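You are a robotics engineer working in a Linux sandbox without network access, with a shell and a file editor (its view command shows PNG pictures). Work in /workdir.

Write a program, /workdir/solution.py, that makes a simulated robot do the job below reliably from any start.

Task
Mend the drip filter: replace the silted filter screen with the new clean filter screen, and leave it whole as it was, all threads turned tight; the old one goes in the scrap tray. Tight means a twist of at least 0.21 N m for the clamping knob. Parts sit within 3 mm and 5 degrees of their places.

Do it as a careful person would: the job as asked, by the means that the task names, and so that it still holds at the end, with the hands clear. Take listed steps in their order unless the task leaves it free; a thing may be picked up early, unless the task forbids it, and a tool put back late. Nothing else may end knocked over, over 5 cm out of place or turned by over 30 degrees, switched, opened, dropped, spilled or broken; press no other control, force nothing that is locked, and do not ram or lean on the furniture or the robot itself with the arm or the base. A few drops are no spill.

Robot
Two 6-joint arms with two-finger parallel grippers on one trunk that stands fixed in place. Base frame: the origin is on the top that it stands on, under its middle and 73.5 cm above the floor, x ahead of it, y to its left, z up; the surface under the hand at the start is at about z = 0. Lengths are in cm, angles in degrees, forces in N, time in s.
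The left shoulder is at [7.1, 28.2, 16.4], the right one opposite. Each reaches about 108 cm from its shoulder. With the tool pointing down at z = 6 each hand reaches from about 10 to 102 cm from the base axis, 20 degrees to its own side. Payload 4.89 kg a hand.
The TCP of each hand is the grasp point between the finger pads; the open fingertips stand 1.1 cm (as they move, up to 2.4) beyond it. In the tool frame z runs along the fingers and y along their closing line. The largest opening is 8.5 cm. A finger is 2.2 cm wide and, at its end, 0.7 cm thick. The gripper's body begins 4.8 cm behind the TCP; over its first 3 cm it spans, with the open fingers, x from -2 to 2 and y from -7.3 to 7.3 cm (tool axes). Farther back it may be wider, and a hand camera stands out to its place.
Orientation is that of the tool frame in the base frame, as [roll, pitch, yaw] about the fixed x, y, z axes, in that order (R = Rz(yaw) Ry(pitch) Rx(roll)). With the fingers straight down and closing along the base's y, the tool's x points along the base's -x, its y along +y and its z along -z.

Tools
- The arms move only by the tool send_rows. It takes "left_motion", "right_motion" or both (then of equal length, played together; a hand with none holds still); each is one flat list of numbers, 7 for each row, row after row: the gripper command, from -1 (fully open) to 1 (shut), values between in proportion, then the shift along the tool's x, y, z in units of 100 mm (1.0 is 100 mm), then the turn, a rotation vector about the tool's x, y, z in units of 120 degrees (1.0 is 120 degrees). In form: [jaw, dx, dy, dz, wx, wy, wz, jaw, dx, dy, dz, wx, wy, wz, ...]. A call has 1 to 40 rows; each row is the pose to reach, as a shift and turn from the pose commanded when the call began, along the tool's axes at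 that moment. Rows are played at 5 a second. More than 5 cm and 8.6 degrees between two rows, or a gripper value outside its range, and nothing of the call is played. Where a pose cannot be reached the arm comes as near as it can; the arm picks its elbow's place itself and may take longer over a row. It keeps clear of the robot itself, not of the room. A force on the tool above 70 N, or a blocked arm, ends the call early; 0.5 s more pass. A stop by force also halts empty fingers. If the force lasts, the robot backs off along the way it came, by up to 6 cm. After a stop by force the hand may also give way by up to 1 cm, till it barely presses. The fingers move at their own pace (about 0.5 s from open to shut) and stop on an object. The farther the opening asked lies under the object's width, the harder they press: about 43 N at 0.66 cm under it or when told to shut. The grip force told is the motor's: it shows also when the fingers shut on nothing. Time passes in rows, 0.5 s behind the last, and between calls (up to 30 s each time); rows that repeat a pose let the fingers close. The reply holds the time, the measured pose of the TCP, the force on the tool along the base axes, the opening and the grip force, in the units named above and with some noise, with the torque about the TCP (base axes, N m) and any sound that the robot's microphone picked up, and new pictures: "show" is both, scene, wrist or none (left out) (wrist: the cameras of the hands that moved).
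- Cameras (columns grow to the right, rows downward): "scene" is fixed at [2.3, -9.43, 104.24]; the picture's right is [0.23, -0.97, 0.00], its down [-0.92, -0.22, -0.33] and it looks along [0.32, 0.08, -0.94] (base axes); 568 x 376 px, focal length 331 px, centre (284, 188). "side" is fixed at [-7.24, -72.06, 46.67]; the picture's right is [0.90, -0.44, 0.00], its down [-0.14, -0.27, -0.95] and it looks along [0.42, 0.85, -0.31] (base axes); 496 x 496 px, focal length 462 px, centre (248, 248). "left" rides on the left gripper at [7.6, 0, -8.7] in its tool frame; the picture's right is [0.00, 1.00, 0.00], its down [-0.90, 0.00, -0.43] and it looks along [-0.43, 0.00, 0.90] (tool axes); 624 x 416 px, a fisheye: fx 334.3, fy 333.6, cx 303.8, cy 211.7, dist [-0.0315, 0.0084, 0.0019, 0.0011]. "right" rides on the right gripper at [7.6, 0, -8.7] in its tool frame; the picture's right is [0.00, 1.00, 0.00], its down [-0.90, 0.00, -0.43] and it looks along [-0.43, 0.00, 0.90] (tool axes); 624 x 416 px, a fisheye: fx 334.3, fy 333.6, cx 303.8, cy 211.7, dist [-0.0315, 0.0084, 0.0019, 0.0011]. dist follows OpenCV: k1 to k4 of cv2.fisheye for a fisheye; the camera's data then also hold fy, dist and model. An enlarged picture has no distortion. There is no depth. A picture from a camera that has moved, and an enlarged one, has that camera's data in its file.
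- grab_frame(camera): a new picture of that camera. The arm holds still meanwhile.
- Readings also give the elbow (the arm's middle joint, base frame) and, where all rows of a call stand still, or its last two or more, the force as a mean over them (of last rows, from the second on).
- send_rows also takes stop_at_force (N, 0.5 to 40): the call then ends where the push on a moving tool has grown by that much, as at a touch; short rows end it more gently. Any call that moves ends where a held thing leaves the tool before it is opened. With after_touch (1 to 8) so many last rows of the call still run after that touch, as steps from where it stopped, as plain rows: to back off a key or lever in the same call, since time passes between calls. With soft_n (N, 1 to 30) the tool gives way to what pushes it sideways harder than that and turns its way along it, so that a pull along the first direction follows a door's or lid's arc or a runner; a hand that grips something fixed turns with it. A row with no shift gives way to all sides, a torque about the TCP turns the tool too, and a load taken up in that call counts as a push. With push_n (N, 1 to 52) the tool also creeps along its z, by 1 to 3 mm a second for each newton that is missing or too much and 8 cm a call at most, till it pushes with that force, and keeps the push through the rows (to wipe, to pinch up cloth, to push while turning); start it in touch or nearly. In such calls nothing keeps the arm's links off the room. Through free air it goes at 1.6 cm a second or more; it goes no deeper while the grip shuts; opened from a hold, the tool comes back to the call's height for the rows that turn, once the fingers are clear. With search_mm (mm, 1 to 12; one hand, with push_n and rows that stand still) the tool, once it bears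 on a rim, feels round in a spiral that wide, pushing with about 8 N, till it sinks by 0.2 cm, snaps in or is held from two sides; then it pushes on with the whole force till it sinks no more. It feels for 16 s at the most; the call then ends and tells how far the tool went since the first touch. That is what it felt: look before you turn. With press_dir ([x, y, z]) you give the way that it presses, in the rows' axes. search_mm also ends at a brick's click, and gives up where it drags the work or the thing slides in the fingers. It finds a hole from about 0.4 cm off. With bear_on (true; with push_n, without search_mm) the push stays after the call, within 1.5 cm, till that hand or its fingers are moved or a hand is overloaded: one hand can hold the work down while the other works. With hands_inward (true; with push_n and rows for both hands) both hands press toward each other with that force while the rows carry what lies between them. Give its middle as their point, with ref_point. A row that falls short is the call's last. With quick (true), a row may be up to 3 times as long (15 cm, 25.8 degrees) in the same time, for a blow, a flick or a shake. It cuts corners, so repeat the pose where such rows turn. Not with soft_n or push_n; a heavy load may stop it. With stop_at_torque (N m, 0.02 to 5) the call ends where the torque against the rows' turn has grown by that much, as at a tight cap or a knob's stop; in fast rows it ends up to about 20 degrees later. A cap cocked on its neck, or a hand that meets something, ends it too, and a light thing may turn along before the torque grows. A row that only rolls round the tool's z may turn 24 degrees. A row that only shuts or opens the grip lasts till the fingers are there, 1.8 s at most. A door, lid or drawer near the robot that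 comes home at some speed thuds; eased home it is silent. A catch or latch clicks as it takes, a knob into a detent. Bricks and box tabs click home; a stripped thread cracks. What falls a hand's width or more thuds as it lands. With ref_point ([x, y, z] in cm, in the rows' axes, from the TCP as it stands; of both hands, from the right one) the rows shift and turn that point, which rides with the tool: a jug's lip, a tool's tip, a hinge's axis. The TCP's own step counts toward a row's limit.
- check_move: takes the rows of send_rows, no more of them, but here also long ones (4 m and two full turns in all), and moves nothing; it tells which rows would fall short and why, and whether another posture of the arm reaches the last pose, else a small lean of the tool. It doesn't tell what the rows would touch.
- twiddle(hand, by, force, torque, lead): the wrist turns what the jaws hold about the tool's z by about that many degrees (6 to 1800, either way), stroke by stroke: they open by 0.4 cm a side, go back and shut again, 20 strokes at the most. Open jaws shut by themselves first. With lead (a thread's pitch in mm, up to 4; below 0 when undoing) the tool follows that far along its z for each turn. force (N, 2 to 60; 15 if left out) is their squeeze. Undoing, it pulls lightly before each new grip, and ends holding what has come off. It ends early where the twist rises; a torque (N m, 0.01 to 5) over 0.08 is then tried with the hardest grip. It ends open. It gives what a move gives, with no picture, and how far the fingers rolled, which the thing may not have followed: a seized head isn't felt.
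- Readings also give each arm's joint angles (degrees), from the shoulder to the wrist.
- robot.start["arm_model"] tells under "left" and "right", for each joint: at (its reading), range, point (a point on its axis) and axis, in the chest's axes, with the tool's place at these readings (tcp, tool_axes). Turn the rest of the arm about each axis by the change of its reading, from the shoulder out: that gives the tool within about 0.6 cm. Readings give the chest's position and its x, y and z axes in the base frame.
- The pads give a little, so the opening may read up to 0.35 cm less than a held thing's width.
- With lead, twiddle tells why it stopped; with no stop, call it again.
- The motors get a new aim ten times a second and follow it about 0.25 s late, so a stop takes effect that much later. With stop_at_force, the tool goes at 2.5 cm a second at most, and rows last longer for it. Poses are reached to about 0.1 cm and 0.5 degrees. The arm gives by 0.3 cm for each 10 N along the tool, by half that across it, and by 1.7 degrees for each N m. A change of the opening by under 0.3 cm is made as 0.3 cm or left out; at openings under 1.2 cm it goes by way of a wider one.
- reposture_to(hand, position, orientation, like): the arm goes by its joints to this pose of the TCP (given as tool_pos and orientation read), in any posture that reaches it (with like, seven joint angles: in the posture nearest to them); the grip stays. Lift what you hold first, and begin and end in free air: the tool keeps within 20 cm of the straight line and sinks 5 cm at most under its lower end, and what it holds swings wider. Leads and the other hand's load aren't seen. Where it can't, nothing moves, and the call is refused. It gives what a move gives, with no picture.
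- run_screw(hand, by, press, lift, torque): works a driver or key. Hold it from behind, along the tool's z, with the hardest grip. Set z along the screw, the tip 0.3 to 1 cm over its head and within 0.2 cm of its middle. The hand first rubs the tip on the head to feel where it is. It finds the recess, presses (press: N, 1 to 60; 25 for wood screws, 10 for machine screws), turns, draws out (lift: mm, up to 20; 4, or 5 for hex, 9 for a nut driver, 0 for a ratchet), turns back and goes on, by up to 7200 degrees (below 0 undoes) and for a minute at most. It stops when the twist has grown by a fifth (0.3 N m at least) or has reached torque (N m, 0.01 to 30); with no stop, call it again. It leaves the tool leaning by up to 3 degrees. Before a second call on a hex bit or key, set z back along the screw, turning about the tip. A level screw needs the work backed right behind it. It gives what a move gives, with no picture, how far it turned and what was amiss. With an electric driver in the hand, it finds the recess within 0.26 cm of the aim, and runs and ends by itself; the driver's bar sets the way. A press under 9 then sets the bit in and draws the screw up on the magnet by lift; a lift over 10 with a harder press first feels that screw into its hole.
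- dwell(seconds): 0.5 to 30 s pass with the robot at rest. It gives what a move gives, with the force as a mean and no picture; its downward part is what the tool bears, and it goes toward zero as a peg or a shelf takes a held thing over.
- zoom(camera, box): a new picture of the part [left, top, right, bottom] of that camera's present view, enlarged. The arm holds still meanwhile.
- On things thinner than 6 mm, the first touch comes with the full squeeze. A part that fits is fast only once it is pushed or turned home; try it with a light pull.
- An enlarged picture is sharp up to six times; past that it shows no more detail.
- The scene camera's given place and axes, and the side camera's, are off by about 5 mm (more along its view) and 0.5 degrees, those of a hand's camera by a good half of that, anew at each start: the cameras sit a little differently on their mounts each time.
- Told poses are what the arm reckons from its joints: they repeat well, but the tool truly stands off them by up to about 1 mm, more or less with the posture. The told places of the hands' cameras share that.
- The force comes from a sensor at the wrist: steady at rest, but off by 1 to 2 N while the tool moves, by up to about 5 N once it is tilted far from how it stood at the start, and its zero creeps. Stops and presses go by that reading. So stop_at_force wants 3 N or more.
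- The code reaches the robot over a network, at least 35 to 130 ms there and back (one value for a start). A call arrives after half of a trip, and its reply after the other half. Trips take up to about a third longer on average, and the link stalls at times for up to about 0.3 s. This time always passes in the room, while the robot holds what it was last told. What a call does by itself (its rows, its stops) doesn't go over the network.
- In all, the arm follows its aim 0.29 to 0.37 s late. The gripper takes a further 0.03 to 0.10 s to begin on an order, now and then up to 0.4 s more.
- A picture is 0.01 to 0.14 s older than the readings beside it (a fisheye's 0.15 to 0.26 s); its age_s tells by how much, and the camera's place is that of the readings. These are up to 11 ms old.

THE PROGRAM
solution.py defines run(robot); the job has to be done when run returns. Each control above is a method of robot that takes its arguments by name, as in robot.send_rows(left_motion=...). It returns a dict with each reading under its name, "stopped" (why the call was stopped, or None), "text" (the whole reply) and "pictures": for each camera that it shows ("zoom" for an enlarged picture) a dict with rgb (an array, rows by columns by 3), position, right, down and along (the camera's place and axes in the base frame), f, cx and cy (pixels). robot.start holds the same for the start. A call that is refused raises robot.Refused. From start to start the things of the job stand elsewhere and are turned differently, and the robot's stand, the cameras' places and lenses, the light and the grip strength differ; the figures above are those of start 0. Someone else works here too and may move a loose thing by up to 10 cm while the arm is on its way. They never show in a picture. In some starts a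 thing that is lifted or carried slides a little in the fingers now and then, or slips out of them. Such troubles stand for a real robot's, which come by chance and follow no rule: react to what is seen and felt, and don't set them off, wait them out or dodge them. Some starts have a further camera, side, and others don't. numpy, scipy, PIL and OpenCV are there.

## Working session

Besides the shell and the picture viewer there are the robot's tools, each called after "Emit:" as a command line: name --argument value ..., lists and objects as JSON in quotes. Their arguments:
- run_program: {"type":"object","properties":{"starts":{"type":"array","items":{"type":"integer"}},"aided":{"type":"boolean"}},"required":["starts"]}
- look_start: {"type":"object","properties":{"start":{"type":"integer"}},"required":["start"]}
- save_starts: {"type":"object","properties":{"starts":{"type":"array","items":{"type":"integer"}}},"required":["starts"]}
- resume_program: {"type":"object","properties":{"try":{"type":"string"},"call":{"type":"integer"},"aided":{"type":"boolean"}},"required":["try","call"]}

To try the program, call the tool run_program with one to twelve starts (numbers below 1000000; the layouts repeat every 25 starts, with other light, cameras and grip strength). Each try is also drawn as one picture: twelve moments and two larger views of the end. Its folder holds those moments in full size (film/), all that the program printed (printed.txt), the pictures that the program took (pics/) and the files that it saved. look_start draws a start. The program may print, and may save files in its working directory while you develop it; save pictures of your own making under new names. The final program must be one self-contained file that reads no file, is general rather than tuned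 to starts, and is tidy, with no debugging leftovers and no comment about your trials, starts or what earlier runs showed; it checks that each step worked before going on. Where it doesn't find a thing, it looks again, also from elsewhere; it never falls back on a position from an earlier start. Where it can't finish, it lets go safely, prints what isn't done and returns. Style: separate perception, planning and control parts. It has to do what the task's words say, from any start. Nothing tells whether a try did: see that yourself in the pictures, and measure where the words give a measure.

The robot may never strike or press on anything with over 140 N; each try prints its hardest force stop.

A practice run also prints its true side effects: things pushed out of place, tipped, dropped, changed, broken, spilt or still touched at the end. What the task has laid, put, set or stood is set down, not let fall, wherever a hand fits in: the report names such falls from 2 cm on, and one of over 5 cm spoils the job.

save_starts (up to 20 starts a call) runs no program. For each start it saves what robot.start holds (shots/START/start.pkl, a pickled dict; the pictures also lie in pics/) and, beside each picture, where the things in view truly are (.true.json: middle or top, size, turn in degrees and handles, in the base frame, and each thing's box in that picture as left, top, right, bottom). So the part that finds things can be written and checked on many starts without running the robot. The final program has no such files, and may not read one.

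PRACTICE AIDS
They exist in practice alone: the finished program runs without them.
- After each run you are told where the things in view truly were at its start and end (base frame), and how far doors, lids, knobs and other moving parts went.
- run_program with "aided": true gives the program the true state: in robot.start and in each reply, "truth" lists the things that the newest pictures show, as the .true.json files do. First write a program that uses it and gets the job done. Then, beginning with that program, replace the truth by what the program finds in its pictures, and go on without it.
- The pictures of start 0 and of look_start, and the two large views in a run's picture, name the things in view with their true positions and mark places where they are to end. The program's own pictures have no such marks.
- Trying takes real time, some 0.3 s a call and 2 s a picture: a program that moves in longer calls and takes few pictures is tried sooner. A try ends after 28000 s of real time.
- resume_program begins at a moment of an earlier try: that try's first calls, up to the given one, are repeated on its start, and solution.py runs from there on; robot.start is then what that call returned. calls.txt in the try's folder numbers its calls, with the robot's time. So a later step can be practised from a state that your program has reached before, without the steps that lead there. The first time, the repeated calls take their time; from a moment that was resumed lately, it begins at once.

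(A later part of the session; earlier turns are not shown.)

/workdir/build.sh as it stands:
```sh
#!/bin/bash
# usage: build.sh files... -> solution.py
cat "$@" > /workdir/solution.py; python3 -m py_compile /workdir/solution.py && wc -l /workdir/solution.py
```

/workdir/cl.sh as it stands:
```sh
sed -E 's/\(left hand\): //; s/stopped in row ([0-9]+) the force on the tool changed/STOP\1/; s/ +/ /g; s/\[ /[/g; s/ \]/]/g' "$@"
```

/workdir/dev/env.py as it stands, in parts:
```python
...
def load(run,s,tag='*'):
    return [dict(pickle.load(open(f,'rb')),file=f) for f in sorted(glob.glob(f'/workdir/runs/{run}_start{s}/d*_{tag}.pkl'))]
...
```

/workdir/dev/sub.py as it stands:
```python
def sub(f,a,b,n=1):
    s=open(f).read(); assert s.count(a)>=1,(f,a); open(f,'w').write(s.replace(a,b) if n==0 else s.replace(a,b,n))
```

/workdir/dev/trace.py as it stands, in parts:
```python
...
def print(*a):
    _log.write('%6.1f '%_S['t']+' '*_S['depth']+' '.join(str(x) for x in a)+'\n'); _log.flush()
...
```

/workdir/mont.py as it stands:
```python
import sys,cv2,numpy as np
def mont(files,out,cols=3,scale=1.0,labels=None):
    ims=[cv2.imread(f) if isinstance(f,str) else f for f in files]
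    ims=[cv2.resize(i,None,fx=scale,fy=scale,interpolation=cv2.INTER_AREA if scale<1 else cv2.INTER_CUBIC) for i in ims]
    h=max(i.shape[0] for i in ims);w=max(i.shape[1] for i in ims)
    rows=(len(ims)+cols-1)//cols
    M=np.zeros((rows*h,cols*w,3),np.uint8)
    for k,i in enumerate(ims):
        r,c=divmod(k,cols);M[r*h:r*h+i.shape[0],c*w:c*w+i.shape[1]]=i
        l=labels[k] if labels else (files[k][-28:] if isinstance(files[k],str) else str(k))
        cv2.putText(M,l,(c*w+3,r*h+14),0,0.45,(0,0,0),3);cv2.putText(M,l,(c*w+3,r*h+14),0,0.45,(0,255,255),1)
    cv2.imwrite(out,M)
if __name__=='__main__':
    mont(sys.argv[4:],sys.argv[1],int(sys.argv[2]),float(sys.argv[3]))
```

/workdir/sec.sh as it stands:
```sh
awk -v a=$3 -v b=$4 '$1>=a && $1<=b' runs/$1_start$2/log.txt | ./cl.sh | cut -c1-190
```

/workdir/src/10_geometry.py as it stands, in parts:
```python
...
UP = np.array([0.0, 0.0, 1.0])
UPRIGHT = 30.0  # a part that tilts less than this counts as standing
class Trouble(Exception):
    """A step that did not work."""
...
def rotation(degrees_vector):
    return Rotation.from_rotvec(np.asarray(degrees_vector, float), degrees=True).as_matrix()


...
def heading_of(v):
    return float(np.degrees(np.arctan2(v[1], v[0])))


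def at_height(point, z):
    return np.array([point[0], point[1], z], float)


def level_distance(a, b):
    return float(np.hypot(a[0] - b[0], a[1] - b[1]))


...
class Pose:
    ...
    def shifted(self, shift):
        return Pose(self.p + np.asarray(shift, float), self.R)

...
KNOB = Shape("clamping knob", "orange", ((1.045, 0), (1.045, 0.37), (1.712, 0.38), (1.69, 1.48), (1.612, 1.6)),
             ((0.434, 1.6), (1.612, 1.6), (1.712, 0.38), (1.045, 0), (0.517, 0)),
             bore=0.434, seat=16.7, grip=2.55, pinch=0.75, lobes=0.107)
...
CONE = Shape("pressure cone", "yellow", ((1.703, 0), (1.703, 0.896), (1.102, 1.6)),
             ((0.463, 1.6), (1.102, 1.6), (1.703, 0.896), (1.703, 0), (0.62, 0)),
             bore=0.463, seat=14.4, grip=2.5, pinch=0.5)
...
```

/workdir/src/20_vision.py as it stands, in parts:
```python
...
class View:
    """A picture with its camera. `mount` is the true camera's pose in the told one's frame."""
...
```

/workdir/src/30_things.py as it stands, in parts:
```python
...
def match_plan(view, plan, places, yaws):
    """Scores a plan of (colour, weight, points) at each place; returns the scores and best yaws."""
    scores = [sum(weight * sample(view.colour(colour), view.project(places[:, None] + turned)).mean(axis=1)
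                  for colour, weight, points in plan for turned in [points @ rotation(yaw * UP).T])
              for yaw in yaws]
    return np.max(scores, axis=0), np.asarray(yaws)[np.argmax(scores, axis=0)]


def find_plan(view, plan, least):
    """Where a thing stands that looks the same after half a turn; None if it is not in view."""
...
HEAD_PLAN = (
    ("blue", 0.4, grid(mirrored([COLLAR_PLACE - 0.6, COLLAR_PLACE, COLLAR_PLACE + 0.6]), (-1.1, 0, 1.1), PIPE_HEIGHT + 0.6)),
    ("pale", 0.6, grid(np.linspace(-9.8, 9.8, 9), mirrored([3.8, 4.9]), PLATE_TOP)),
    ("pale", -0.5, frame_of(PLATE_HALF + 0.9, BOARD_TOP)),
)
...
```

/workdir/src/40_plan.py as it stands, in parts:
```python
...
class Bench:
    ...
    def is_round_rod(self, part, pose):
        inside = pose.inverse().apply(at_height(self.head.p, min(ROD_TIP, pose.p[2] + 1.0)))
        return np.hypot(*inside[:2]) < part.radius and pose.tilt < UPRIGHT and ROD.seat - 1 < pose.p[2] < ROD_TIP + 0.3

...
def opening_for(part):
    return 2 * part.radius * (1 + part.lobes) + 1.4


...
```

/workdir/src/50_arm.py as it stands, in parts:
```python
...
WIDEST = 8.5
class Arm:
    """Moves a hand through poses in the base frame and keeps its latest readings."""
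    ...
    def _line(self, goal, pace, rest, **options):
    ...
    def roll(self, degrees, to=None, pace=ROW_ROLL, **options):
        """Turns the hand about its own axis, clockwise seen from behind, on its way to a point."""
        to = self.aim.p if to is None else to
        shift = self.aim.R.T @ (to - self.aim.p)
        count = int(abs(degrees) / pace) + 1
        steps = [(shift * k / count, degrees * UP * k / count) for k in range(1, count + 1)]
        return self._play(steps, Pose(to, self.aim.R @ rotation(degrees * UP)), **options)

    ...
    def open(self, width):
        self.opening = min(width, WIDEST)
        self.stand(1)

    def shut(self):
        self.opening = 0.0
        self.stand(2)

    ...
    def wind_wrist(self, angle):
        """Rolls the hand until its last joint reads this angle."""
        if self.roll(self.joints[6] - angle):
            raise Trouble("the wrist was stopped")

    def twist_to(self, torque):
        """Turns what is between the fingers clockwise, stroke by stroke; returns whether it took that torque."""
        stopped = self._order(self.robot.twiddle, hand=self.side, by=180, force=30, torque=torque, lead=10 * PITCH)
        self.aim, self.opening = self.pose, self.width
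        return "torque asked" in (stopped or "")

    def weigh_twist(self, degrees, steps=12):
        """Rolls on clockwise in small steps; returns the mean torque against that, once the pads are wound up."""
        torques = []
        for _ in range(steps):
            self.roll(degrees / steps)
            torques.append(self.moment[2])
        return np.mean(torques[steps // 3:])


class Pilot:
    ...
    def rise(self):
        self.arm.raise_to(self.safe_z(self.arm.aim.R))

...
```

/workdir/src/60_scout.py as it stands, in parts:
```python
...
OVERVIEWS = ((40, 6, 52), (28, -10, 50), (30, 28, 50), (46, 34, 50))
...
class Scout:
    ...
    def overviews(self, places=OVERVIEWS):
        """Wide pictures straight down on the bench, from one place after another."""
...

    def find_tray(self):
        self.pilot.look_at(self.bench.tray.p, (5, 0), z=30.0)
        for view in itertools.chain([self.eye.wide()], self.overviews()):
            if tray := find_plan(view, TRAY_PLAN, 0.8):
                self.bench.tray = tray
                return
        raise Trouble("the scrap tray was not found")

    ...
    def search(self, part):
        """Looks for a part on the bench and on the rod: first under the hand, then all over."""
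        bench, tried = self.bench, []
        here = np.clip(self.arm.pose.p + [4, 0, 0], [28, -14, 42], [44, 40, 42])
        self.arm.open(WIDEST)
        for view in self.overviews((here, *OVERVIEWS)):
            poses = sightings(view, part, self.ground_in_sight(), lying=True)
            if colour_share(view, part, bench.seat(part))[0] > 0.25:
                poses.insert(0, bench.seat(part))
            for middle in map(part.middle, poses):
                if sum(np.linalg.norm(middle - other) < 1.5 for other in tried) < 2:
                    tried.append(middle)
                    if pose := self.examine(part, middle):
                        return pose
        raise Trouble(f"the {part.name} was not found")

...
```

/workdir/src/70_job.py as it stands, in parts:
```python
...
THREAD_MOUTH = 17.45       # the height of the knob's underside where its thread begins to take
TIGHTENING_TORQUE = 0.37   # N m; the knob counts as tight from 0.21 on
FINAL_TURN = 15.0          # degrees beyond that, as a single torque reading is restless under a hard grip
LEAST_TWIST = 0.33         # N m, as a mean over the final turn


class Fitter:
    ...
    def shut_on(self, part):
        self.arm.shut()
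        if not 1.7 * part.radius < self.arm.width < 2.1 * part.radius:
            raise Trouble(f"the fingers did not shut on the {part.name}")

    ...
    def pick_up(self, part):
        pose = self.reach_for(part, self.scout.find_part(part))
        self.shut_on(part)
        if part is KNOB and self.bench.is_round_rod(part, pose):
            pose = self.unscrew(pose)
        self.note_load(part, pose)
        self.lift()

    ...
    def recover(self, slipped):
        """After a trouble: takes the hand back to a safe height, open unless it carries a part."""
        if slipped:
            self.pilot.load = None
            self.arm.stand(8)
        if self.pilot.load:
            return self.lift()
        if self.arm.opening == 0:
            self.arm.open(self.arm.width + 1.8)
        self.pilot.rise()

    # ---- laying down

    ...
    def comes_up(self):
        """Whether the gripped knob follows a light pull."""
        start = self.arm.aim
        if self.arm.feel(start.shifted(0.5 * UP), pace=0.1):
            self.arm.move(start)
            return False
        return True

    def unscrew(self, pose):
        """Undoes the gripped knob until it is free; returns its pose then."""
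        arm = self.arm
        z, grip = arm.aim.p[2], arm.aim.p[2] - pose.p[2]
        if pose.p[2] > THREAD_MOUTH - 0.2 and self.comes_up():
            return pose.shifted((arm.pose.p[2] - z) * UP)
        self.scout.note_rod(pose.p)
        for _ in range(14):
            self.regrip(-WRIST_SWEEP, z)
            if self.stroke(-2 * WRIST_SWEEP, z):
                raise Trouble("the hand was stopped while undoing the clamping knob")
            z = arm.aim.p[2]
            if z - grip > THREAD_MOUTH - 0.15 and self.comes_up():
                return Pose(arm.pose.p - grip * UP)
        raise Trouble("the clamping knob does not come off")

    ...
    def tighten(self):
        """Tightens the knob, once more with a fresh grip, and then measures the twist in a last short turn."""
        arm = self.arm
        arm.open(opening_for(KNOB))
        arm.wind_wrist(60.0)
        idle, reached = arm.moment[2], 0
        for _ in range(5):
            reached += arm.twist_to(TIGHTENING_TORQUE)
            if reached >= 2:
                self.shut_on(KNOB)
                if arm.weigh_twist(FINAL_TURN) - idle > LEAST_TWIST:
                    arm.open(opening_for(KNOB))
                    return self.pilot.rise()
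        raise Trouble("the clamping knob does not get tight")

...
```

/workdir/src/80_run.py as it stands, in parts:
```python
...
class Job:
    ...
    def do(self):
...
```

```bash
cd /workdir && python3 - <<'E'
exec(open('dev/sub.py').read())
sub('src/50_arm.py','''
    def weigh_twist(self, degrees, steps=12):
        """Rolls on clockwise in small steps; returns the mean torque against that, once the pads are wound up."""
        torques = []
        for _ in range(steps):
            self.roll(degrees / steps)
            torques.append(self.moment[2])
        return np.mean(torques[steps // 3:])
''','')
sub('src/50_arm.py','''    def twist_to(self, torque):''','''    def twist_to(self, torque, degrees):''')
sub('src/50_arm.py','by=180, force=30','by=degrees, force=30')
sub('src/70_job.py','''FINAL_TURN = 15.0          # degrees beyond that, as a single torque reading is restless under a hard grip
LEAST_TWIST = 0.33         # N m, as a mean over the final turn
''','''FINAL_TURN = 15.0          # degrees beyond that, as the torque is restless under a hard grip and peaks early
''')
sub('src/70_job.py','''        """Tightens the knob, once more with a fresh grip, and then measures the twist in a last short turn."""
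        arm = self.arm
        arm.open(opening_for(KNOB))
        arm.wind_wrist(60.0)
        idle, reached = arm.moment[2], 0
        for _ in range(5):
            reached += arm.twist_to(TIGHTENING_TORQUE)
            if reached >= 2:
                self.shut_on(KNOB)
                if arm.weigh_twist(FINAL_TURN) - idle > LEAST_TWIST:
                    arm.open(opening_for(KNOB))
                    return self.pilot.rise()
''','''        """Tightens the knob, tries that torque once more with a fresh grip, and gives it a last short turn."""
        arm = self.arm
        arm.open(opening_for(KNOB))
        arm.wind_wrist(60.0)
        reached = 0
        for _ in range(4):
            reached += arm.twist_to(TIGHTENING_TORQUE, 30 if reached else 180)
            if reached == 2:
                self.shut_on(KNOB)
                arm.roll(FINAL_TURN, pace=0.5)
                arm.open(opening_for(KNOB))
                return self.pilot.rise()
''')
sub('src/70_job.py','''        if part is KNOB and self.bench.is_round_rod(part, pose):
            pose = self.unscrew(pose)
''','''        if part is KNOB and pose.p[2] > CONE.seat and pose.tilt < UPRIGHT:
            pose = self.unscrew(pose)
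''')
sub('src/70_job.py','''        if pose.p[2] > THREAD_MOUTH - 0.2 and self.comes_up():
            return pose''','''        seems_free = pose.p[2] > THREAD_MOUTH - 0.2 or not self.bench.is_round_rod(KNOB, pose)
        if seems_free and self.comes_up():
            return pose''')
sub('src/70_job.py','''            self.arm.open(self.arm.width + 1.8)
        self.pilot.rise()
''','''            self.arm.open(self.arm.width + 1.8)
        self.pilot.rise()
        self.arm.open(WIDEST)
''')
sub('src/70_job.py','''            z = arm.aim.p[2]
            if stalls and z - grip < KNOB.seat + 0.3:
''','''            z = arm.aim.p[2]
            self.bench.loose[KNOB] = Pose(at_height(self.bench.head.p, z - grip))
            if stalls and z - grip < KNOB.seat + 0.3:
''')
sub('src/60_scout.py','''    def find_tray(self):''','''    def follow_head(self, view):
        """Notes where the filter stands, if a wide picture shows that it has been shifted."""
        head = find_plan(view, HEAD_PLAN, 0.7)
        if head and level_distance(head.p, self.bench.head.p) > 0.7:
            self.bench.head = head

    def find_tray(self):''')
sub('src/60_scout.py','''        for view in self.overviews((here, *OVERVIEWS)):
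            poses =''','''        for view in self.overviews((here, *OVERVIEWS)):
            self.follow_head(view)
            poses =''')
E
sed -i 's/_wrap(Arm,.twist_to.,lambda s,r,n:/_wrap(Arm,"twist_to",lambda s,r,*n:/' dev/trace.py; grep -n twist_to dev/trace.py
diff -r src_bak3 src; cat dev/t28.py | head -40; ls runs/042_start600 | head -8; ls runs/0*/d*grab_frame.pkl | wc -l
```

```text
54:_wrap(Arm,"twist_to",lambda s,r,*n:'%s rolled %s'%(r,_S['last'].get('fingers rolled')))
diff -r src_bak3/50_arm.py src/50_arm.py
135c135
<     def twist_to(self, torque):
---
>     def twist_to(self, torque, degrees):
137c137
<         stopped = self._order(self.robot.twiddle, hand=self.side, by=180, force=30, torque=torque, lead=10 * PITCH)
---
>         stopped = self._order(self.robot.twiddle, hand=self.side, by=degrees, force=30, torque=torque, lead=10 * PITCH)
diff -r src_bak3/60_scout.py src/60_scout.py
68a69,74
>     def follow_head(self, view):
>         """Notes where the filter stands, if a wide picture shows that it has been shifted."""
>         head = find_plan(view, HEAD_PLAN, 0.7)
>         if head and level_distance(head.p, self.bench.head.p) > 0.7:
>             self.bench.head = head
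> 
151a158
>             self.follow_head(view)
diff -r src_bak3/70_job.py src/70_job.py
7a8
> FINAL_TURN = 15.0          # degrees beyond that, as the torque is restless under a hard grip and peaks early
62c63
<         if part is KNOB and self.bench.is_round_rod(part, pose):
---
>         if part is KNOB and pose.p[2] > CONE.seat and pose.tilt < UPRIGHT:
102a104
>         self.arm.open(WIDEST)
228c230,231
<         if pose.p[2] > THREAD_MOUTH - 0.2 and self.comes_up():
---
>         seems_free = pose.p[2] > THREAD_MOUTH - 0.2 or not self.bench.is_round_rod(KNOB, pose)
>         if seems_free and self.comes_up():
264a268
>             self.bench.loose[KNOB] = Pose(at_height(self.bench.head.p, z - grip))
273,275c277,280
<         """Tightens the knob between the fingers, and tries that torque once more with a fresh grip."""
<         self.arm.open(opening_for(KNOB))
<         self.arm.wind_wrist(60.0)
---
>         """Tightens the knob, tries that torque once more with a fresh grip, and gives it a last short turn."""
>         arm = self.arm
>         arm.open(opening_for(KNOB))
>         arm.wind_wrist(60.0)
278c283
<             reached += self.arm.twist_to(TIGHTENING_TORQUE)
---
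>             reached += arm.twist_to(TIGHTENING_TORQUE, 30 if reached else 180)
280c285,287
<                 self.arm.open(opening_for(KNOB))
---
>                 self.shut_on(KNOB)
>                 arm.roll(FINAL_TURN, pace=0.5)
>                 arm.open(opening_for(KNOB))
exec(open('/workdir/dev/env.py').read())
import json
from multiprocessing import Pool
def loadp(f):
    p=json.load(open(f[:-4]+'.json')); p['rgb']=cv2.imread(f)[...,::-1].copy(); return p
LAY=pickle.load(open('/workdir/dev/layouts.pkl','rb'))
def things(s):
    T=dict(LAY[s%25]); T.setdefault('scrap tray',T['filter scrap']); return T
def expose(p,blue,cast=(1,1,1)):
    v=View(p); c=np.median(sample(v.smooth,v.project(grid(np.arange(24,44,1.),np.arange(-10,42,1.),0.9))),axis=0)
    k=blue/c[2] if blue else 1
    if k<1 and c[0]>250: return None
    return {**p,'rgb':np.clip(p['rgb']*k*np.array(cast)+0.5,0,255).astype(np.uint8)}
def one(a):
    s,f,blue,cast=a; p=expose(loadp(f),blue,cast)
    if p is None: return
    T=things(s); v=View(p); v=View(p,None,white_balance(v)); res={}
    for nm,plan,tn in(('board',BOARD_PLAN,'filter parts board'),('head',HEAD_PLAN,'filter head'),('tray',TRAY_PLAN,'scrap tray')):
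        pl=find_plan(v,plan,-9); t=T[tn]; c=t.get('centre') or t['top']
        sc=match_plan(v,plan,pl.p[None],[heading_of(pl.R[:,0])])[0][0]
        res[nm]=(sc,level_distance(pl.p,c),abs((heading_of(pl.R[:,0])-t['yaw']+90)%180-90),pl)
    B=Bench(); B.board,B.head,B.tray=[res[k][3] for k in('board','head','tray')]
    far,left=B.board.p[:2]+np.abs(B.board.R[:2,:2])@BOARD_HALF
    w=find_wall(v,left); lf=find_leaflet(v,far-1); B.add_wall(w)
    if lf is not None: B.add_leaflet(lf)
    F=sightings(v,CLEAN,B.open_ground()); e=level_distance(F[0].p,T['clean filter screen']['centre']) if F else 99
    L=T['drip filter leaflet']['centre']
    return [s]+[x for k in('board','head','tray') for x in res[k][:3]]+[w-(63.8 if s%25 in(9,13,17) else 69),99 if lf is None else lf[0]-L[0]+7.5,99 if lf is None else lf[1]-L[1],e]
if __name__=='__main__':
    seen=pickle.load(open('/workdir/dev/overviews.pkl','rb')); items=sorted(seen.items())
    P=Pool(os.cpu_count())
    print('cols: board sc,d,yaw | head sc,d,yaw | tray sc,d,yaw | wall | leaflet dx dy | clean')
    for spec in sys.argv[1:]:
        blue,cast,step=eval(spec)
        R=np.array([r for r in P.map(one,[(s,f,blue,cast) for s,f in items[::-step]]) if r])
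        print(spec,len(R)); print('  min',R[:,1:].min(axis=0)); print('  max',R[:,1:].max(axis=0))
        bad=R[(R[:,1]<0.4)|(R[:,2]>1.5)|(R[:,4]<0.6)|(R[:,5]>1.5)|(R[:,7]<0.8)|(R[:,13]>1.5)]
        for b in bad[:6]: print('   bad',b)
        print('   nbad',len(bad),flush=True)
calls.txt
d001_grab_frame.pkl
d002_zoom.pkl
d003_zoom.pkl
d004_zoom.pkl
d005_zoom.pkl
d006_zoom.pkl
d007_zoom.pkl
1262
```

```bash
cd /workdir && cat dev/env.py && cat > dev/t33.py <<'E'
exec(open('/workdir/dev/env.py').read())
import glob
from multiprocessing import Pool
def one(f):
    d=pickle.load(open(f,'rb'))
    t=[t for t in d['truth'] or [] if t['name']=='filter head']
    ref=t[0]['centre'] if t else (d['head'][0] if d['head'] is not None else None)
    if ref is None or d['mount'] is None: return
    p=d['pic']
    if p['along'][2]>-0.98: return
    v=View(p,Pose(*d['mount']),d['gain'])
    pl=find_plan(v,HEAD_PLAN,-9)
    sc=match_plan(v,HEAD_PLAN,pl.p[None],[heading_of(pl.R[:,0])])[0][0]
    return f,sc,level_distance(pl.p,ref),bool(t)
if __name__=='__main__':
    fs=sorted(glob.glob('/workdir/runs/0[2-4]*/d*grab_frame.pkl'))
    R=[r for r in Pool(os.cpu_count()).map(one,fs) if r]
    S=np.array([r[1:3] for r in R]); print(len(R),'straight-down views')
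    for lo,hi in((-9,.4),(.4,.5),(.5,.6),(.6,.7),(.7,.8),(.8,9)):
        m=(S[:,0]>=lo)&(S[:,0]<hi)
        if m.any(): print(lo,hi,m.sum(),'err median %.2f max %.2f'%(np.median(S[m,1]),S[m,1].max()))
    for r in R:
        if r[1]>0.7 and r[2]>0.6: print(r)
E
grep -n "class View" -A14 src/20_vision.py; grep -n "def wide" -A6 src/*.py; time python3 dev/t33.py
```

```text
import sys,glob,pickle,os,time
sys.path.insert(0,'/workdir')
from mont import mont
for _f in sorted(glob.glob('/workdir/src/*.py')):
    exec(compile(open(_f).read(),_f,'exec'))
def load(run,s,tag='*'):
    return [dict(pickle.load(open(f,'rb')),file=f) for f in sorted(glob.glob(f'/workdir/runs/{run}_start{s}/d*_{tag}.pkl'))]
def starts(run): return sorted(int(d.split('start')[-1]) for d in glob.glob(f'/workdir/runs/{run}_start*'))
def truth(e,name):
    for t in e.get('truth') or []:
        if t['name']==name: return t
def bgr(rgb): return cv2.cvtColor(np.ascontiguousarray(rgb),cv2.COLOR_RGB2BGR)
def draw(view,items,im=None):
    im=bgr(view.rgb) if im is None else im
    for sh,po in items:
        for u,v in seen_edges(view,sh,po)[1]: cv2.circle(im,(int(u*4),int(v*4)),4,(0,255,0),-1,cv2.LINE_AA,2)
    return im
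np.set_printoptions(precision=2,suppress=True,linewidth=170)
28:class View:
29-    """A picture with its camera. `mount` is the true camera's pose in the told one's frame."""
30-
31-    def __init__(self, picture, mount=None, gain=1.0):
32-        self.picture, self.mount, self.gain = picture, mount, gain
33-        self.rgb = picture["rgb"]
34-        self.told = camera_pose(picture)
35-        self.pose = self.told if mount is None else self.told @ mount
36-        self.focal = np.array([picture["f"], picture.get("fy", picture["f"])], float)
37-        self.centre = np.array([picture["cx"], picture["cy"]], float)
38-        self.dist = np.array(picture["dist"], float) if picture.get("model") == "fisheye" else None
39-        self.size = np.array(self.rgb.shape[1::-1])
40-        self.smooth = cv2.GaussianBlur(self.rgb.astype(np.float32), (0, 0), 1.0)
41-        self._tensors, self._colours = {}, {}
42-
src/30_things.py:214:    def wide(self):
src/30_things.py-215-        return self._view(self.robot.grab_frame(camera=self.arm.side), self.arm.side)
src/30_things.py-216-
src/30_things.py-217-    def close_up(self, points, margin):
src/30_things.py-218-        """An enlarged picture of the points, with a margin in cm round them."""
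src/30_things.py-219-        camera = self.arm.pose @ self.in_tool
src/30_things.py-220-        pixels = self.lens.project(points, camera)
150 straight-down views
-9 0.4 2 err median 7.33 max 14.05
0.4 0.5 16 err median 0.32 max 44.22
0.5 0.6 8 err median 0.28 max 0.96
0.6 0.7 19 err median 0.29 max 0.54
0.7 0.8 26 err median 0.28 max 0.62
0.8 9 79 err median 0.32 max 0.84
('/workdir/runs/021_start16/d085_grab_frame.pkl', np.float32(0.88859826), 0.8381527307120087, True)
('/workdir/runs/021_start19/d054_grab_frame.pkl', np.float32(0.84863144), 0.6264982043070866, True)
('/workdir/runs/021_start9/d056_grab_frame.pkl', np.float32(0.79721004), 0.6020797289396144, True)
('/workdir/runs/022_start1/d158_grab_frame.pkl', np.float32(0.87297595), 0.7615773105863891, True)
('/workdir/runs/022_start1/d196_grab_frame.pkl', np.float32(0.8646009), 0.7615773105863891, True)
('/workdir/runs/022_start1/d237_grab_frame.pkl', np.float32(0.86517614), 0.7615773105863891, True)
('/workdir/runs/022_start1/d278_grab_frame.pkl', np.float32(0.8603245), 0.7615773105863891, True)
('/workdir/runs/022_start1/d319_grab_frame.pkl', np.float32(0.8700964), 0.7280109889280499, True)
('/workdir/runs/022_start15/d076_grab_frame.pkl', np.float32(0.7832186), 0.6184658438426458, True)
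('/workdir/runs/042_start604/d064_grab_frame.pkl', np.float32(0.79234207), 0.6184658438426449, True)
real	0m56.732s
user	1m44.082s
sys	0m2.280s
```

```bash
cd /workdir && python3 - <<'E'
exec(open('dev/sub.py').read())
sub('src/60_scout.py','''        head = find_plan(view, HEAD_PLAN, 0.7)
        if head and level_distance(head.p, self.bench.head.p) > 0.7:''','''        head = find_plan(view, HEAD_PLAN, 0.6)
        if head and level_distance(head.p, self.bench.head.p) > 1.0:''')
E
cat > dev/x11.py <<'E'

# ---- dev: the filter is dragged by its knob during the last step
def DEV(j):
    import builtins
    a,P=j.arm,j.pilot
    rng=np.random.default_rng(int(abs(a.pose.p[0]*100+j.spare_arm.pose.p[1]*1000))%100000)
    mode=rng.choice(['tight','run']); st=dict(done=False,n=0)
    def drag():
        st['done']=True
        h=rng.uniform(0,360); d=rng.uniform(2,4)
        a.shut(); goal=a.aim.shifted(rotation(h*UP)@[d,0,0]).shifted(0.1*UP)
        a._line(goal,0.3,1); a.open(6); P.rise(); a.shut()
        builtins.print('dragged (%s) %.1f cm'%(mode,d)); print('FORCED DRAG',mode,d,h)
        raise Trouble('forced')
    roll=Arm.roll
    def myroll(s,deg,*x,**k):
        r=roll(s,deg,*x,**k)
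        if not st['done']:
            if mode=='tight' and deg==FINAL_TURN: drag()
            if mode=='run' and 'stop_at_torque' in k:
                st['n']+=1
                if st['n']==3: drag()
        return r
    Arm.roll=myroll
    j.do()
    for l in open('log.txt'):
        if any(w in l for w in('While','Not done','mended','twist_to')): builtins.print(l.strip()[:150])
E
./build.sh src/*.py dev/trace.py dev/x11.py
```

```text
1928 /workdir/solution.py
```

Emit:
run_program --starts '[831,824,825,827,829,830,833,835,713,717]' --aided true

```text
start 831: the program ran to its end; ended at 667 s after 392 calls; force stops 0; side effects: none; picture: runs/046_start831/film.png
truly, at the start (base frame, cm): filter head middle [25.3, 19.3, 9.4], turned -96.0 degrees; clean filter screen middle [20.2, -9.0, 4.9], turned -140.0 degrees; filter housing middle [25.3, 19.3, 11.6], turned -96.0 degrees; clamping knob middle [25.3, 19.3, 17.5], turned -96.0 degrees; filter scrap top [32.3, -5.1, 1.3], turned 74.0 degrees; drip filter leaflet middle [63.7, -10.0, 13.3], turned -91.0 degrees; basil seed tin lid middle [66.0, 59.2, 1.8], turned 95.0 degrees; basil seed tin middle [66.0, 59.2, 1.0], turned 95.0 degrees; scrap tray middle [32.3, -5.1, 2.2], turned 74.0 degrees
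truly, at the end (base frame, cm): filter head middle [24.8, 18.0, 9.4], turned -97.0 degrees; clean filter screen middle [24.9, 18.0, 10.4], turned -136.0 degrees; filter housing middle [24.8, 18.0, 11.5], turned -93.0 degrees; clamping knob middle [24.8, 18.0, 17.5], turned -139.0 degrees; silted filter screen middle [32.4, -5.2, 5.3], turned -90.0 degrees; filter scrap top [32.3, -5.1, 1.3], turned 74.0 degrees; filter parts board middle [32.6, 17.9, 0.5], turned -91.0 degrees
dragged (tight) 2.0 cm
561.0  twist_to True rolled 8.0
573.6  twist_to True rolled 0.0
590.8 While trying to screw the clamping knob tight: forced.
623.9  twist_to True rolled 0.0
636.5  twist_to True rolled 0.0
667.1 The filter is mended.

start 824: the program ran to its end; ended at 839 s after 465 calls; force stops 0; side effects: none; picture: runs/046_start824/film.png
truly, at the start (base frame, cm): filter head middle [30.9, 7.0, 9.4], turned -94.0 degrees; clean filter screen middle [20.0, -5.6, 4.9], turned 64.0 degrees; filter housing middle [30.9, 7.0, 11.6], turned -94.0 degrees; clamping knob middle [30.9, 7.0, 17.5], turned -94.0 degrees; filter scrap top [42.6, -20.2, 1.3], turned -89.0 degrees; drip filter leaflet middle [64.3, -6.8, 13.3], turned -90.0 degrees; filter parts board middle [35.2, 10.7, 0.5], turned -89.0 degrees; scrap tray middle [42.6, -20.2, 2.2], turned -89.0 degrees
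truly, at the end (base frame, cm): filter head middle [30.3, 4.3, 9.4], turned -96.0 degrees; clean filter screen middle [30.3, 4.2, 10.4], turned 54.0 degrees; filter housing middle [30.4, 4.2, 11.5], turned -92.0 degrees; clamping knob middle [30.3, 4.3, 17.5], turned -103.0 degrees; silted filter screen middle [42.6, -20.2, 5.3], turned -91.0 degrees; filter scrap top [42.7, -20.2, 1.3], turned -89.0 degrees; filter parts board middle [35.2, 10.7, 0.5], turned -89.0 degrees
dragged (tight) 3.2 cm
582.4  twist_to True rolled 8.0
595.2  twist_to True rolled 0.0
613.4 While trying to screw the clamping knob tight: forced.
799.3  twist_to True rolled 0.0
812.4  twist_to True rolled 0.0
839.2 The filter is mended.

start 825: the program ran to its end; ended at 730 s after 405 calls; force stops 0; side effects: none; picture: runs/046_start825/film.png
truly, at the start (base frame, cm): filter head middle [39.1, 14.5, 9.4], turned -86.0 degrees; clean filter screen middle [19.8, -7.5, 4.9], turned 162.0 degrees; filter housing middle [39.1, 14.5, 11.6], turned -86.0 degrees; clamping knob middle [39.1, 14.5, 17.5], turned -86.0 degrees; filter scrap top [33.1, -8.4, 1.3], turned 10.0 degrees; drip filter leaflet middle [64.4, -6.6, 13.3], turned -90.0 degrees; basil seed tin lid middle [66.0, 59.2, 1.8], turned 95.0 degrees; basil seed tin middle [66.0, 59.2, 1.0], turned 95.0 degrees; scrap tray middle [33.1, -8.4, 2.2], turned 10.0 degrees
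truly, at the end (base frame, cm): filter head middle [36.7, 15.0, 9.4], turned -96.0 degrees; clean filter screen middle [36.6, 15.0, 10.4], turned 152.0 degrees; filter housing middle [36.7, 15.0, 11.5], turned -96.0 degrees; clamping knob middle [36.7, 15.0, 17.5], turned -128.0 degrees; silted filter screen middle [33.1, -8.4, 5.3], turned -87.0 degrees; filter scrap top [33.1, -8.4, 1.3], turned 10.0 degrees; filter parts board middle [35.1, 11.7, 0.5], turned -88.0 degrees
dragged (tight) 3.8 cm
587.1  twist_to True rolled 7.0
600.0  twist_to True rolled 0.0
619.1 While trying to screw the clamping knob tight: forced.
688.1  twist_to True rolled 26.0
701.8  twist_to True rolled 7.0
729.5 The filter is mended.

start 827: the program ran to its end; ended at 696 s after 393 calls; force stops 0; side effects: none; picture: runs/046_start827/film.png
truly, at the start (base frame, cm): filter head middle [28.3, 11.9, 9.4], turned -57.0 degrees; clean filter screen middle [28.7, -15.2, 4.9], turned -167.0 degrees; filter housing middle [28.3, 11.9, 11.6], turned -57.0 degrees; clamping knob middle [28.3, 11.9, 17.5], turned -57.0 degrees; filter scrap top [40.1, -21.2, 1.3], turned -90.0 degrees; drip filter leaflet middle [63.0, -1.8, 13.3], turned -92.0 degrees; scrap tray middle [40.1, -21.2, 2.2], turned -90.0 degrees
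truly, at the end (base frame, cm): filter head middle [31.3, 13.1, 9.4], turned -70.0 degrees; clean filter screen middle [31.4, 13.1, 10.4], turned 179.0 degrees; filter housing middle [31.4, 13.1, 11.5], turned -70.0 degrees; clamping knob middle [31.3, 13.1, 17.5], turned -97.0 degrees; silted filter screen middle [39.9, -21.3, 5.3], turned -56.0 degrees; filter scrap top [40.1, -21.2, 1.3], turned -90.0 degrees; filter parts board middle [32.8, 9.7, 0.5], turned -90.0 degrees
dragged (run) 3.5 cm
523.2 While trying to screw the clamping knob tight: forced.
648.4  twist_to True rolled 19.0
661.1  twist_to True rolled 0.0
695.7 The filter is mended.

start 829: the program ran to its end; ended at 791 s after 459 calls; force stops 0; side effects: none; picture: runs/046_start829/film.png
truly, at the start (base frame, cm): filter head middle [36.3, 17.2, 9.4], turned -104.0 degrees; clean filter screen middle [30.0, -2.9, 4.9], turned 134.0 degrees; filter housing middle [36.3, 17.2, 11.6], turned -104.0 degrees; clamping knob middle [36.3, 17.2, 17.5], turned -104.0 degrees; filter scrap top [18.9, -3.0, 1.3], turned 2.0 degrees; drip filter leaflet middle [63.1, -7.3, 13.3], turned -90.0 degrees; basil seed tin lid middle [66.0, 59.2, 1.8], turned 95.0 degrees; filter parts board middle [32.7, 13.8, 0.5], turned -89.0 degrees
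truly, at the end (base frame, cm): filter head middle [36.3, 13.9, 9.4], turned -104.0 degrees; clean filter screen middle [36.4, 13.9, 10.4], turned 135.0 degrees; filter housing middle [36.3, 14.0, 11.5], turned -104.0 degrees; clamping knob middle [36.3, 13.9, 17.5], turned -130.0 degrees; silted filter screen middle [19.0, -3.1, 5.3], turned -104.0 degrees; filter scrap top [18.9, -3.1, 1.3], turned 2.0 degrees; filter parts board middle [32.7, 13.7, 0.5], turned -89.0 degrees
dragged (run) 3.8 cm
522.1 While trying to screw the clamping knob tight: forced.
753.4  twist_to True rolled 7.0
765.6  twist_to True rolled 0.0
790.8 The filter is mended.

start 830: the program ran to its end; ended at 857 s after 536 calls; force stops 1, the hardest at 70 N; side effects: none; picture: runs/046_start830/film.png
truly, at the start (base frame, cm): filter head middle [34.2, 12.0, 9.4], turned -64.0 degrees; clean filter screen middle [18.9, -15.8, 4.9], turned -33.0 degrees; filter housing middle [34.2, 12.0, 11.6], turned -64.0 degrees; clamping knob middle [34.2, 12.0, 17.5], turned -64.0 degrees; filter scrap top [42.2, -22.3, 1.3], turned -89.0 degrees; drip filter leaflet middle [64.9, -7.7, 13.3], turned -90.0 degrees; scrap tray middle [42.2, -22.3, 2.2], turned -89.0 degrees; filter parts board middle [34.6, 8.5, 0.5], turned -89.0 degrees
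truly, at the end (base frame, cm): filter head middle [31.8, 12.5, 9.4], turned -67.0 degrees; clean filter screen middle [31.8, 12.4, 10.4], turned -35.0 degrees; filter housing middle [31.8, 12.5, 11.5], turned -67.0 degrees; clamping knob middle [31.8, 12.5, 17.5], turned -94.0 degrees; silted filter screen middle [42.0, -22.5, 5.3], turned -64.0 degrees; filter scrap top [42.2, -22.3, 1.3], turned -89.0 degrees; filter parts board middle [34.6, 8.5, 0.5], turned -89.0 degrees
dragged (tight) 2.9 cm
341.8 While trying to fit the pressure cone: the pressure cone is no longer where it was.
377.0 While trying to fit the pressure cone: the hand cannot get to [29.8 42.1  3.4] that way.
391.7 While trying to fit the pressure cone: the hand cannot get to [29.8 42.1  3.4] that way.
409.4 While trying to fit the pressure cone: the hand cannot get to [29.8 42.1  3.5] that way.
428.4 While trying to fit the pressure cone: the hand cannot get to [29.7 42.1  3.5] that way.
447.0 While trying to fit the pressure cone: the hand cannot get to [29.8 42.1  3.5] that way.
469.1 While trying to fit the pressure cone: the hand cannot get to [29.8 42.1  3.4] that way.
494.6 While trying to fit the pressure cone: the fingers did not shut on the pressure cone.
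731.1  twist_to True rolled 9.0
743.1  twist_to True rolled 0.0
760.4 While trying to screw the clamping knob tight: forced.
818.3  twist_to True rolled 0.0
830.3  twist_to True rolled 0.0
857.0 The filter is mended.

start 833: the program ran to its end; ended at 788 s after 451 calls; force stops 0; side effects: none; picture: runs/046_start833/film.png
truly, at the start (base frame, cm): filter head middle [33.7, 13.0, 9.4], turned -106.0 degrees; clean filter screen middle [19.7, -8.0, 4.9], turned 177.0 degrees; filter housing middle [33.7, 13.0, 11.6], turned -106.0 degrees; clamping knob middle [33.7, 13.0, 17.5], turned -106.0 degrees; filter scrap top [39.4, -22.8, 1.3], turned -91.0 degrees; drip filter leaflet middle [64.1, -6.5, 13.3], turned -92.0 degrees; scrap tray middle [39.4, -22.8, 2.2], turned -91.0 degrees
truly, at the end (base frame, cm): filter head middle [32.0, 11.1, 9.4], turned -105.0 degrees; clean filter screen middle [32.1, 11.1, 10.4], turned -179.0 degrees; filter housing middle [32.1, 11.2, 11.5], turned -107.0 degrees; clamping knob middle [32.0, 11.1, 17.5], turned -130.0 degrees; silted filter screen middle [39.3, -22.7, 5.3], turned -91.0 degrees; filter scrap top [39.4, -22.7, 1.3], turned -91.0 degrees; filter parts board middle [33.0, 8.4, 0.5], turned -91.0 degrees
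dragged (run) 2.9 cm
529.3 While trying to screw the clamping knob tight: forced.
742.9  twist_to True rolled 7.0
755.7  twist_to True rolled 0.0
788.1 The filter is mended.

start 835: the program ran to its end; ended at 683 s after 394 calls; force stops 0; side effects: none; picture: runs/046_start835/film.png
truly, at the start (base frame, cm): filter head middle [34.8, 6.7, 9.4], turned -63.0 degrees; clean filter screen middle [18.9, -9.1, 4.9], turned -1.0 degrees; filter housing middle [34.8, 6.7, 11.6], turned -63.0 degrees; clamping knob middle [34.8, 6.7, 17.5], turned -63.0 degrees; filter scrap top [36.8, -25.8, 1.3], turned -91.0 degrees; drip filter leaflet middle [60.0, -16.7, 13.3], turned -92.0 degrees; scrap tray middle [36.8, -25.8, 2.2], turned -91.0 degrees; filter parts board middle [30.2, 5.3, 0.5], turned -91.0 degrees
truly, at the end (base frame, cm): filter head middle [38.2, 7.0, 9.4], turned -76.0 degrees; clean filter screen middle [38.2, 7.0, 10.4], turned -13.0 degrees; filter housing middle [38.1, 7.1, 11.5], turned -76.0 degrees; clamping knob middle [38.2, 7.0, 17.5], turned -104.0 degrees; silted filter screen middle [36.7, -25.7, 5.3], turned -63.0 degrees; filter scrap top [36.8, -25.8, 1.3], turned -91.0 degrees
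dragged (run) 3.7 cm
526.1 While trying to screw the clamping knob tight: forced.
643.2  twist_to True rolled 8.0
656.0  twist_to True rolled 0.0
682.7 The filter is mended.

start 713: the program ran to its end; ended at 858 s after 484 calls; force stops 0; side effects: none; picture: runs/046_start713/film.png
truly, at the start (base frame, cm): filter head middle [38.4, 8.5, 9.4], turned -149.0 degrees; clean filter screen middle [21.1, -6.6, 4.9], turned 153.0 degrees; filter housing middle [38.4, 8.5, 11.6], turned -149.0 degrees; clamping knob middle [38.4, 8.5, 17.5], turned -149.0 degrees; filter scrap top [41.9, -27.4, 1.3], turned -91.0 degrees; drip filter leaflet middle [64.6, -9.3, 13.3], turned -89.0 degrees; scrap tray middle [41.9, -27.4, 2.2], turned -91.0 degrees
truly, at the end (base frame, cm): filter head middle [40.1, 9.4, 9.4], turned -153.0 degrees; clean filter screen middle [40.2, 9.4, 10.4], turned 148.0 degrees; filter housing middle [40.1, 9.4, 11.5], turned -154.0 degrees; clamping knob middle [40.1, 9.4, 17.5], turned 101.0 degrees; silted filter screen middle [41.6, -27.2, 5.3], turned -149.0 degrees; filter scrap top [41.9, -27.4, 1.3], turned -91.0 degrees
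dragged (tight) 2.3 cm
537.4  twist_to True rolled 8.0
549.8  twist_to True rolled 0.0
565.8 While trying to screw the clamping knob tight: forced.
818.4  twist_to True rolled 8.0
830.6  twist_to True rolled 0.0
857.6 The filter is mended.

start 717: the program ran to its end; ended at 638 s after 387 calls; force stops 0; side effects: none; picture: runs/046_start717/film.png
truly, at the start (base frame, cm): filter head middle [24.8, 21.8, 9.4], turned -108.0 degrees; clean filter screen middle [15.2, -2.2, 4.9], turned 124.0 degrees; filter housing middle [24.8, 21.8, 11.6], turned -108.0 degrees; clamping knob middle [24.8, 21.8, 17.5], turned -108.0 degrees; filter scrap top [36.8, -18.5, 1.3], turned -91.0 degrees; drip filter leaflet middle [59.3, -11.8, 13.3], turned -90.0 degrees; basil seed tin lid middle [61.0, 54.2, 1.8], turned 95.0 degrees; basil seed tin middle [61.0, 54.2, 1.0], turned 95.0 degrees
truly, at the end (base frame, cm): filter head middle [24.7, 21.9, 9.4], turned -107.0 degrees; clean filter screen middle [24.7, 21.9, 10.4], turned 90.0 degrees; filter housing middle [24.8, 21.9, 11.5], turned -108.0 degrees; clamping knob middle [24.7, 21.9, 17.5], turned -129.0 degrees; silted filter screen middle [36.5, -18.6, 5.3], turned -107.0 degrees; filter scrap top [36.8, -18.5, 1.3], turned -91.0 degrees; filter parts board middle [30.3, 12.6, 0.5], turned -91.0 degrees
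dragged (run) 2.6 cm
520.1 While trying to screw the clamping knob tight: forced.
600.3  twist_to True rolled 8.0
613.1  twist_to True rolled 7.0
638.1 The filter is mended.
```

```bash
cd /workdir && cp dev/solution_029.py solution.py
```

```text
(no output)
```

```bash
cd /workdir && ./sec.sh 046 830 325 530 | head -120; grep -n "70 N\|limit" runs/046_start830/log.txt | head
```

```text
 329.4 stop: row 33 the force [34.16, 11.97, 13.9] [0.5, 0.1, 1.2] [-0.05, 0.05, 0.01] 3.53
 329.4 lower_to True underside [34.16 11.95 6.38] rod [34.11 11.98] F [0.5 0.1 1.2]
 333.2 fit_near #48 clean screen 0.90 [34.12 11.94 10.37] tilt 0.1 err [-0.08 -0.06 -0.03] true tilt 0
 333.2 Done: fit the clean screen.
 333.2 pick_up pressure cone
 336.6 fit_near #49 pressure cone 0.98 [33.56 34.52 1.66] tilt 0.2 err [-0.04 0.02 -0.04] true tilt 0
 341.8 fit_near #50 pressure cone 0.06 [34.76 33.4 1.66] tilt 0.7 err [4.96 -8.7 -0.04] true tilt 0
 341.8 While trying to fit the pressure cone: the pressure cone is no longer where it was.
 341.8 recover
 345.1 pick_up pressure cone
 346.4 fit_near #51 pressure cone 0.03 [35.2 32.84 1.65] tilt 0.2 err [5.4 -9.26 -0.05] true tilt 0
 352.6 find_plan #52 (array([34.2, 11.5, 0.]), 116)
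 352.6 sightings #52 pressure cone [29.7 42. 1.7] true [29.8, 42.1, 1.7]
 364.5 fit_anyhow #55 pressure cone 0.78 ev 247 col 0.96 [29.72 42.09 1.73] tilt 0.2 hd 37 err [-0.08 -0.01 0.03] true tilt 0
 373.5 fit_near #56 pressure cone 0.94 [29.76 42.1 1.67] tilt 0.1 err [-0.04 -0. -0.03] true tilt 0
 377.0 While trying to fit the pressure cone: the hand cannot get to [29.8 42.1 3.4] that way.
 377.0 recover
 380.3 pick_up pressure cone
 383.4 fit_near #57 pressure cone 0.98 [29.72 42.09 1.65] tilt 0.1 err [-0.08 -0.01 -0.05] true tilt 0
 386.9 fit_near #58 pressure cone 0.87 [29.75 42.1 1.67] tilt 0.1 err [-0.05 -0. -0.03] true tilt 0
 391.7 While trying to fit the pressure cone: the hand cannot get to [29.8 42.1 3.4] that way.
 391.7 recover
 394.9 pick_up pressure cone
 399.9 fit_near #59 pressure cone 0.98 [29.78 42.09 1.61] tilt 0.1 err [-0.02 -0.01 -0.09] true tilt 0
 404.7 fit_near #60 pressure cone 0.83 [29.76 42.12 1.65] tilt 0.1 err [-0.04 0.02 -0.05] true tilt 0
 409.4 While trying to fit the pressure cone: the hand cannot get to [29.8 42.1 3.5] that way.
 409.4 recover
 412.9 pick_up pressure cone
 419.1 fit_near #61 pressure cone 0.99 [29.72 42.07 1.62] tilt 0.1 err [-0.08 -0.03 -0.08] true tilt 0
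 425.2 fit_near #62 pressure cone 0.96 [29.73 42.08 1.67] tilt 0.1 err [-0.07 -0.02 -0.03] true tilt 0
 428.4 While trying to fit the pressure cone: the hand cannot get to [29.7 42.1 3.5] that way.
 428.4 recover
 431.9 pick_up pressure cone
 439.9 fit_near #63 pressure cone 0.94 [29.76 42.12 1.61] tilt 0.1 err [-0.04 0.02 -0.09] true tilt 0
 443.5 fit_near #64 pressure cone 0.90 [29.77 42.11 1.65] tilt 0.1 err [-0.03 0.01 -0.05] true tilt 0
 447.0 While trying to fit the pressure cone: the hand cannot get to [29.8 42.1 3.5] that way.
 447.0 recover
 450.3 pick_up pressure cone
 459.6 fit_near #65 pressure cone 0.99 [29.71 42.09 1.63] tilt 0.2 err [-0.09 -0.01 -0.07] true tilt 0
 463.1 fit_near #66 pressure cone 0.94 [29.75 42.13 1.64] tilt 0.1 err [-0.05 0.03 -0.06] true tilt 0
 469.1 While trying to fit the pressure cone: the hand cannot get to [29.8 42.1 3.4] that way.
 469.1 recover
 472.4 pick_up pressure cone
 483.5 fit_near #67 pressure cone 0.98 [29.7 42.13 1.6] tilt 0.1 err [-0.1 0.03 -0.1] true tilt 0
 488.3 fit_near #68 pressure cone 0.88 [29.75 42.11 1.68] tilt 0.1 err [-0.05 0.01 -0.02] true tilt 0
 493.2 fit_near #69 pressure cone 0.86 [29.75 42.14 1.66] tilt 0.2 err [-0.05 0.04 -0.04] true tilt 0
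 494.6 stop: row 2 the force [29.8, 42.07, 4.87] [0.5, -0.1, 1.1] [-0.01, 0.02, -0.02] 0.0
 494.6 While trying to fit the pressure cone: the fingers did not shut on the pressure cone.
 494.6 recover
 498.9 pick_up pressure cone
 500.2 fit_near #70 pressure cone 0.98 [29.9 42.25 1.62] tilt 0.1 err [-0. -0.05 -0.08] true tilt 0
 505.0 fit_near #71 pressure cone 0.88 [29.93 42.27 1.67] tilt 0.1 err [0.03 -0.03 -0.03] true tilt 0
 508.6 fit_near #72 pressure cone 0.87 [29.93 42.27 1.7] tilt 0.2 err [0.03 -0.03 -0.] true tilt 0
 510.6 shut_on w 3.37 F [0.5 0.2 0.4]
 514.3 fit_held #73 pressure cone 0.91 moved [0. -0.01 0.01] swing 0.1 tilt 0.4 err [0.03 -0.03 -0.01] true tilt 0
 514.3 put_on_rod
 521.1 fit_near #74 rod 0.94 [34.11 12. 12.15] tilt 0.0 err [0.01 -0. 2.75] true tilt 0
 521.1 fit_held #75 pressure cone 0.90 moved [0. -0. -0.] swing 0.1 tilt 0.3 err [0. 0.01 -0.08] true tilt 0
 524.3 fit_held #76 pressure cone 0.91 moved [-0. -0. 0.] swing 0.1 tilt 0.2 err [-0.06 0.03 -0.04] true tilt 0
 529.6 stop: row 13 the force [34.12, 12.0, 17.31] [0.6, 0.0, 1.3] [-0.02, 0.07, 0.0] 3.37
 529.6 lower_to True underside [34.13 12. 14.36] rod [34.11 12.] F [0.6 0. 1.3]
```

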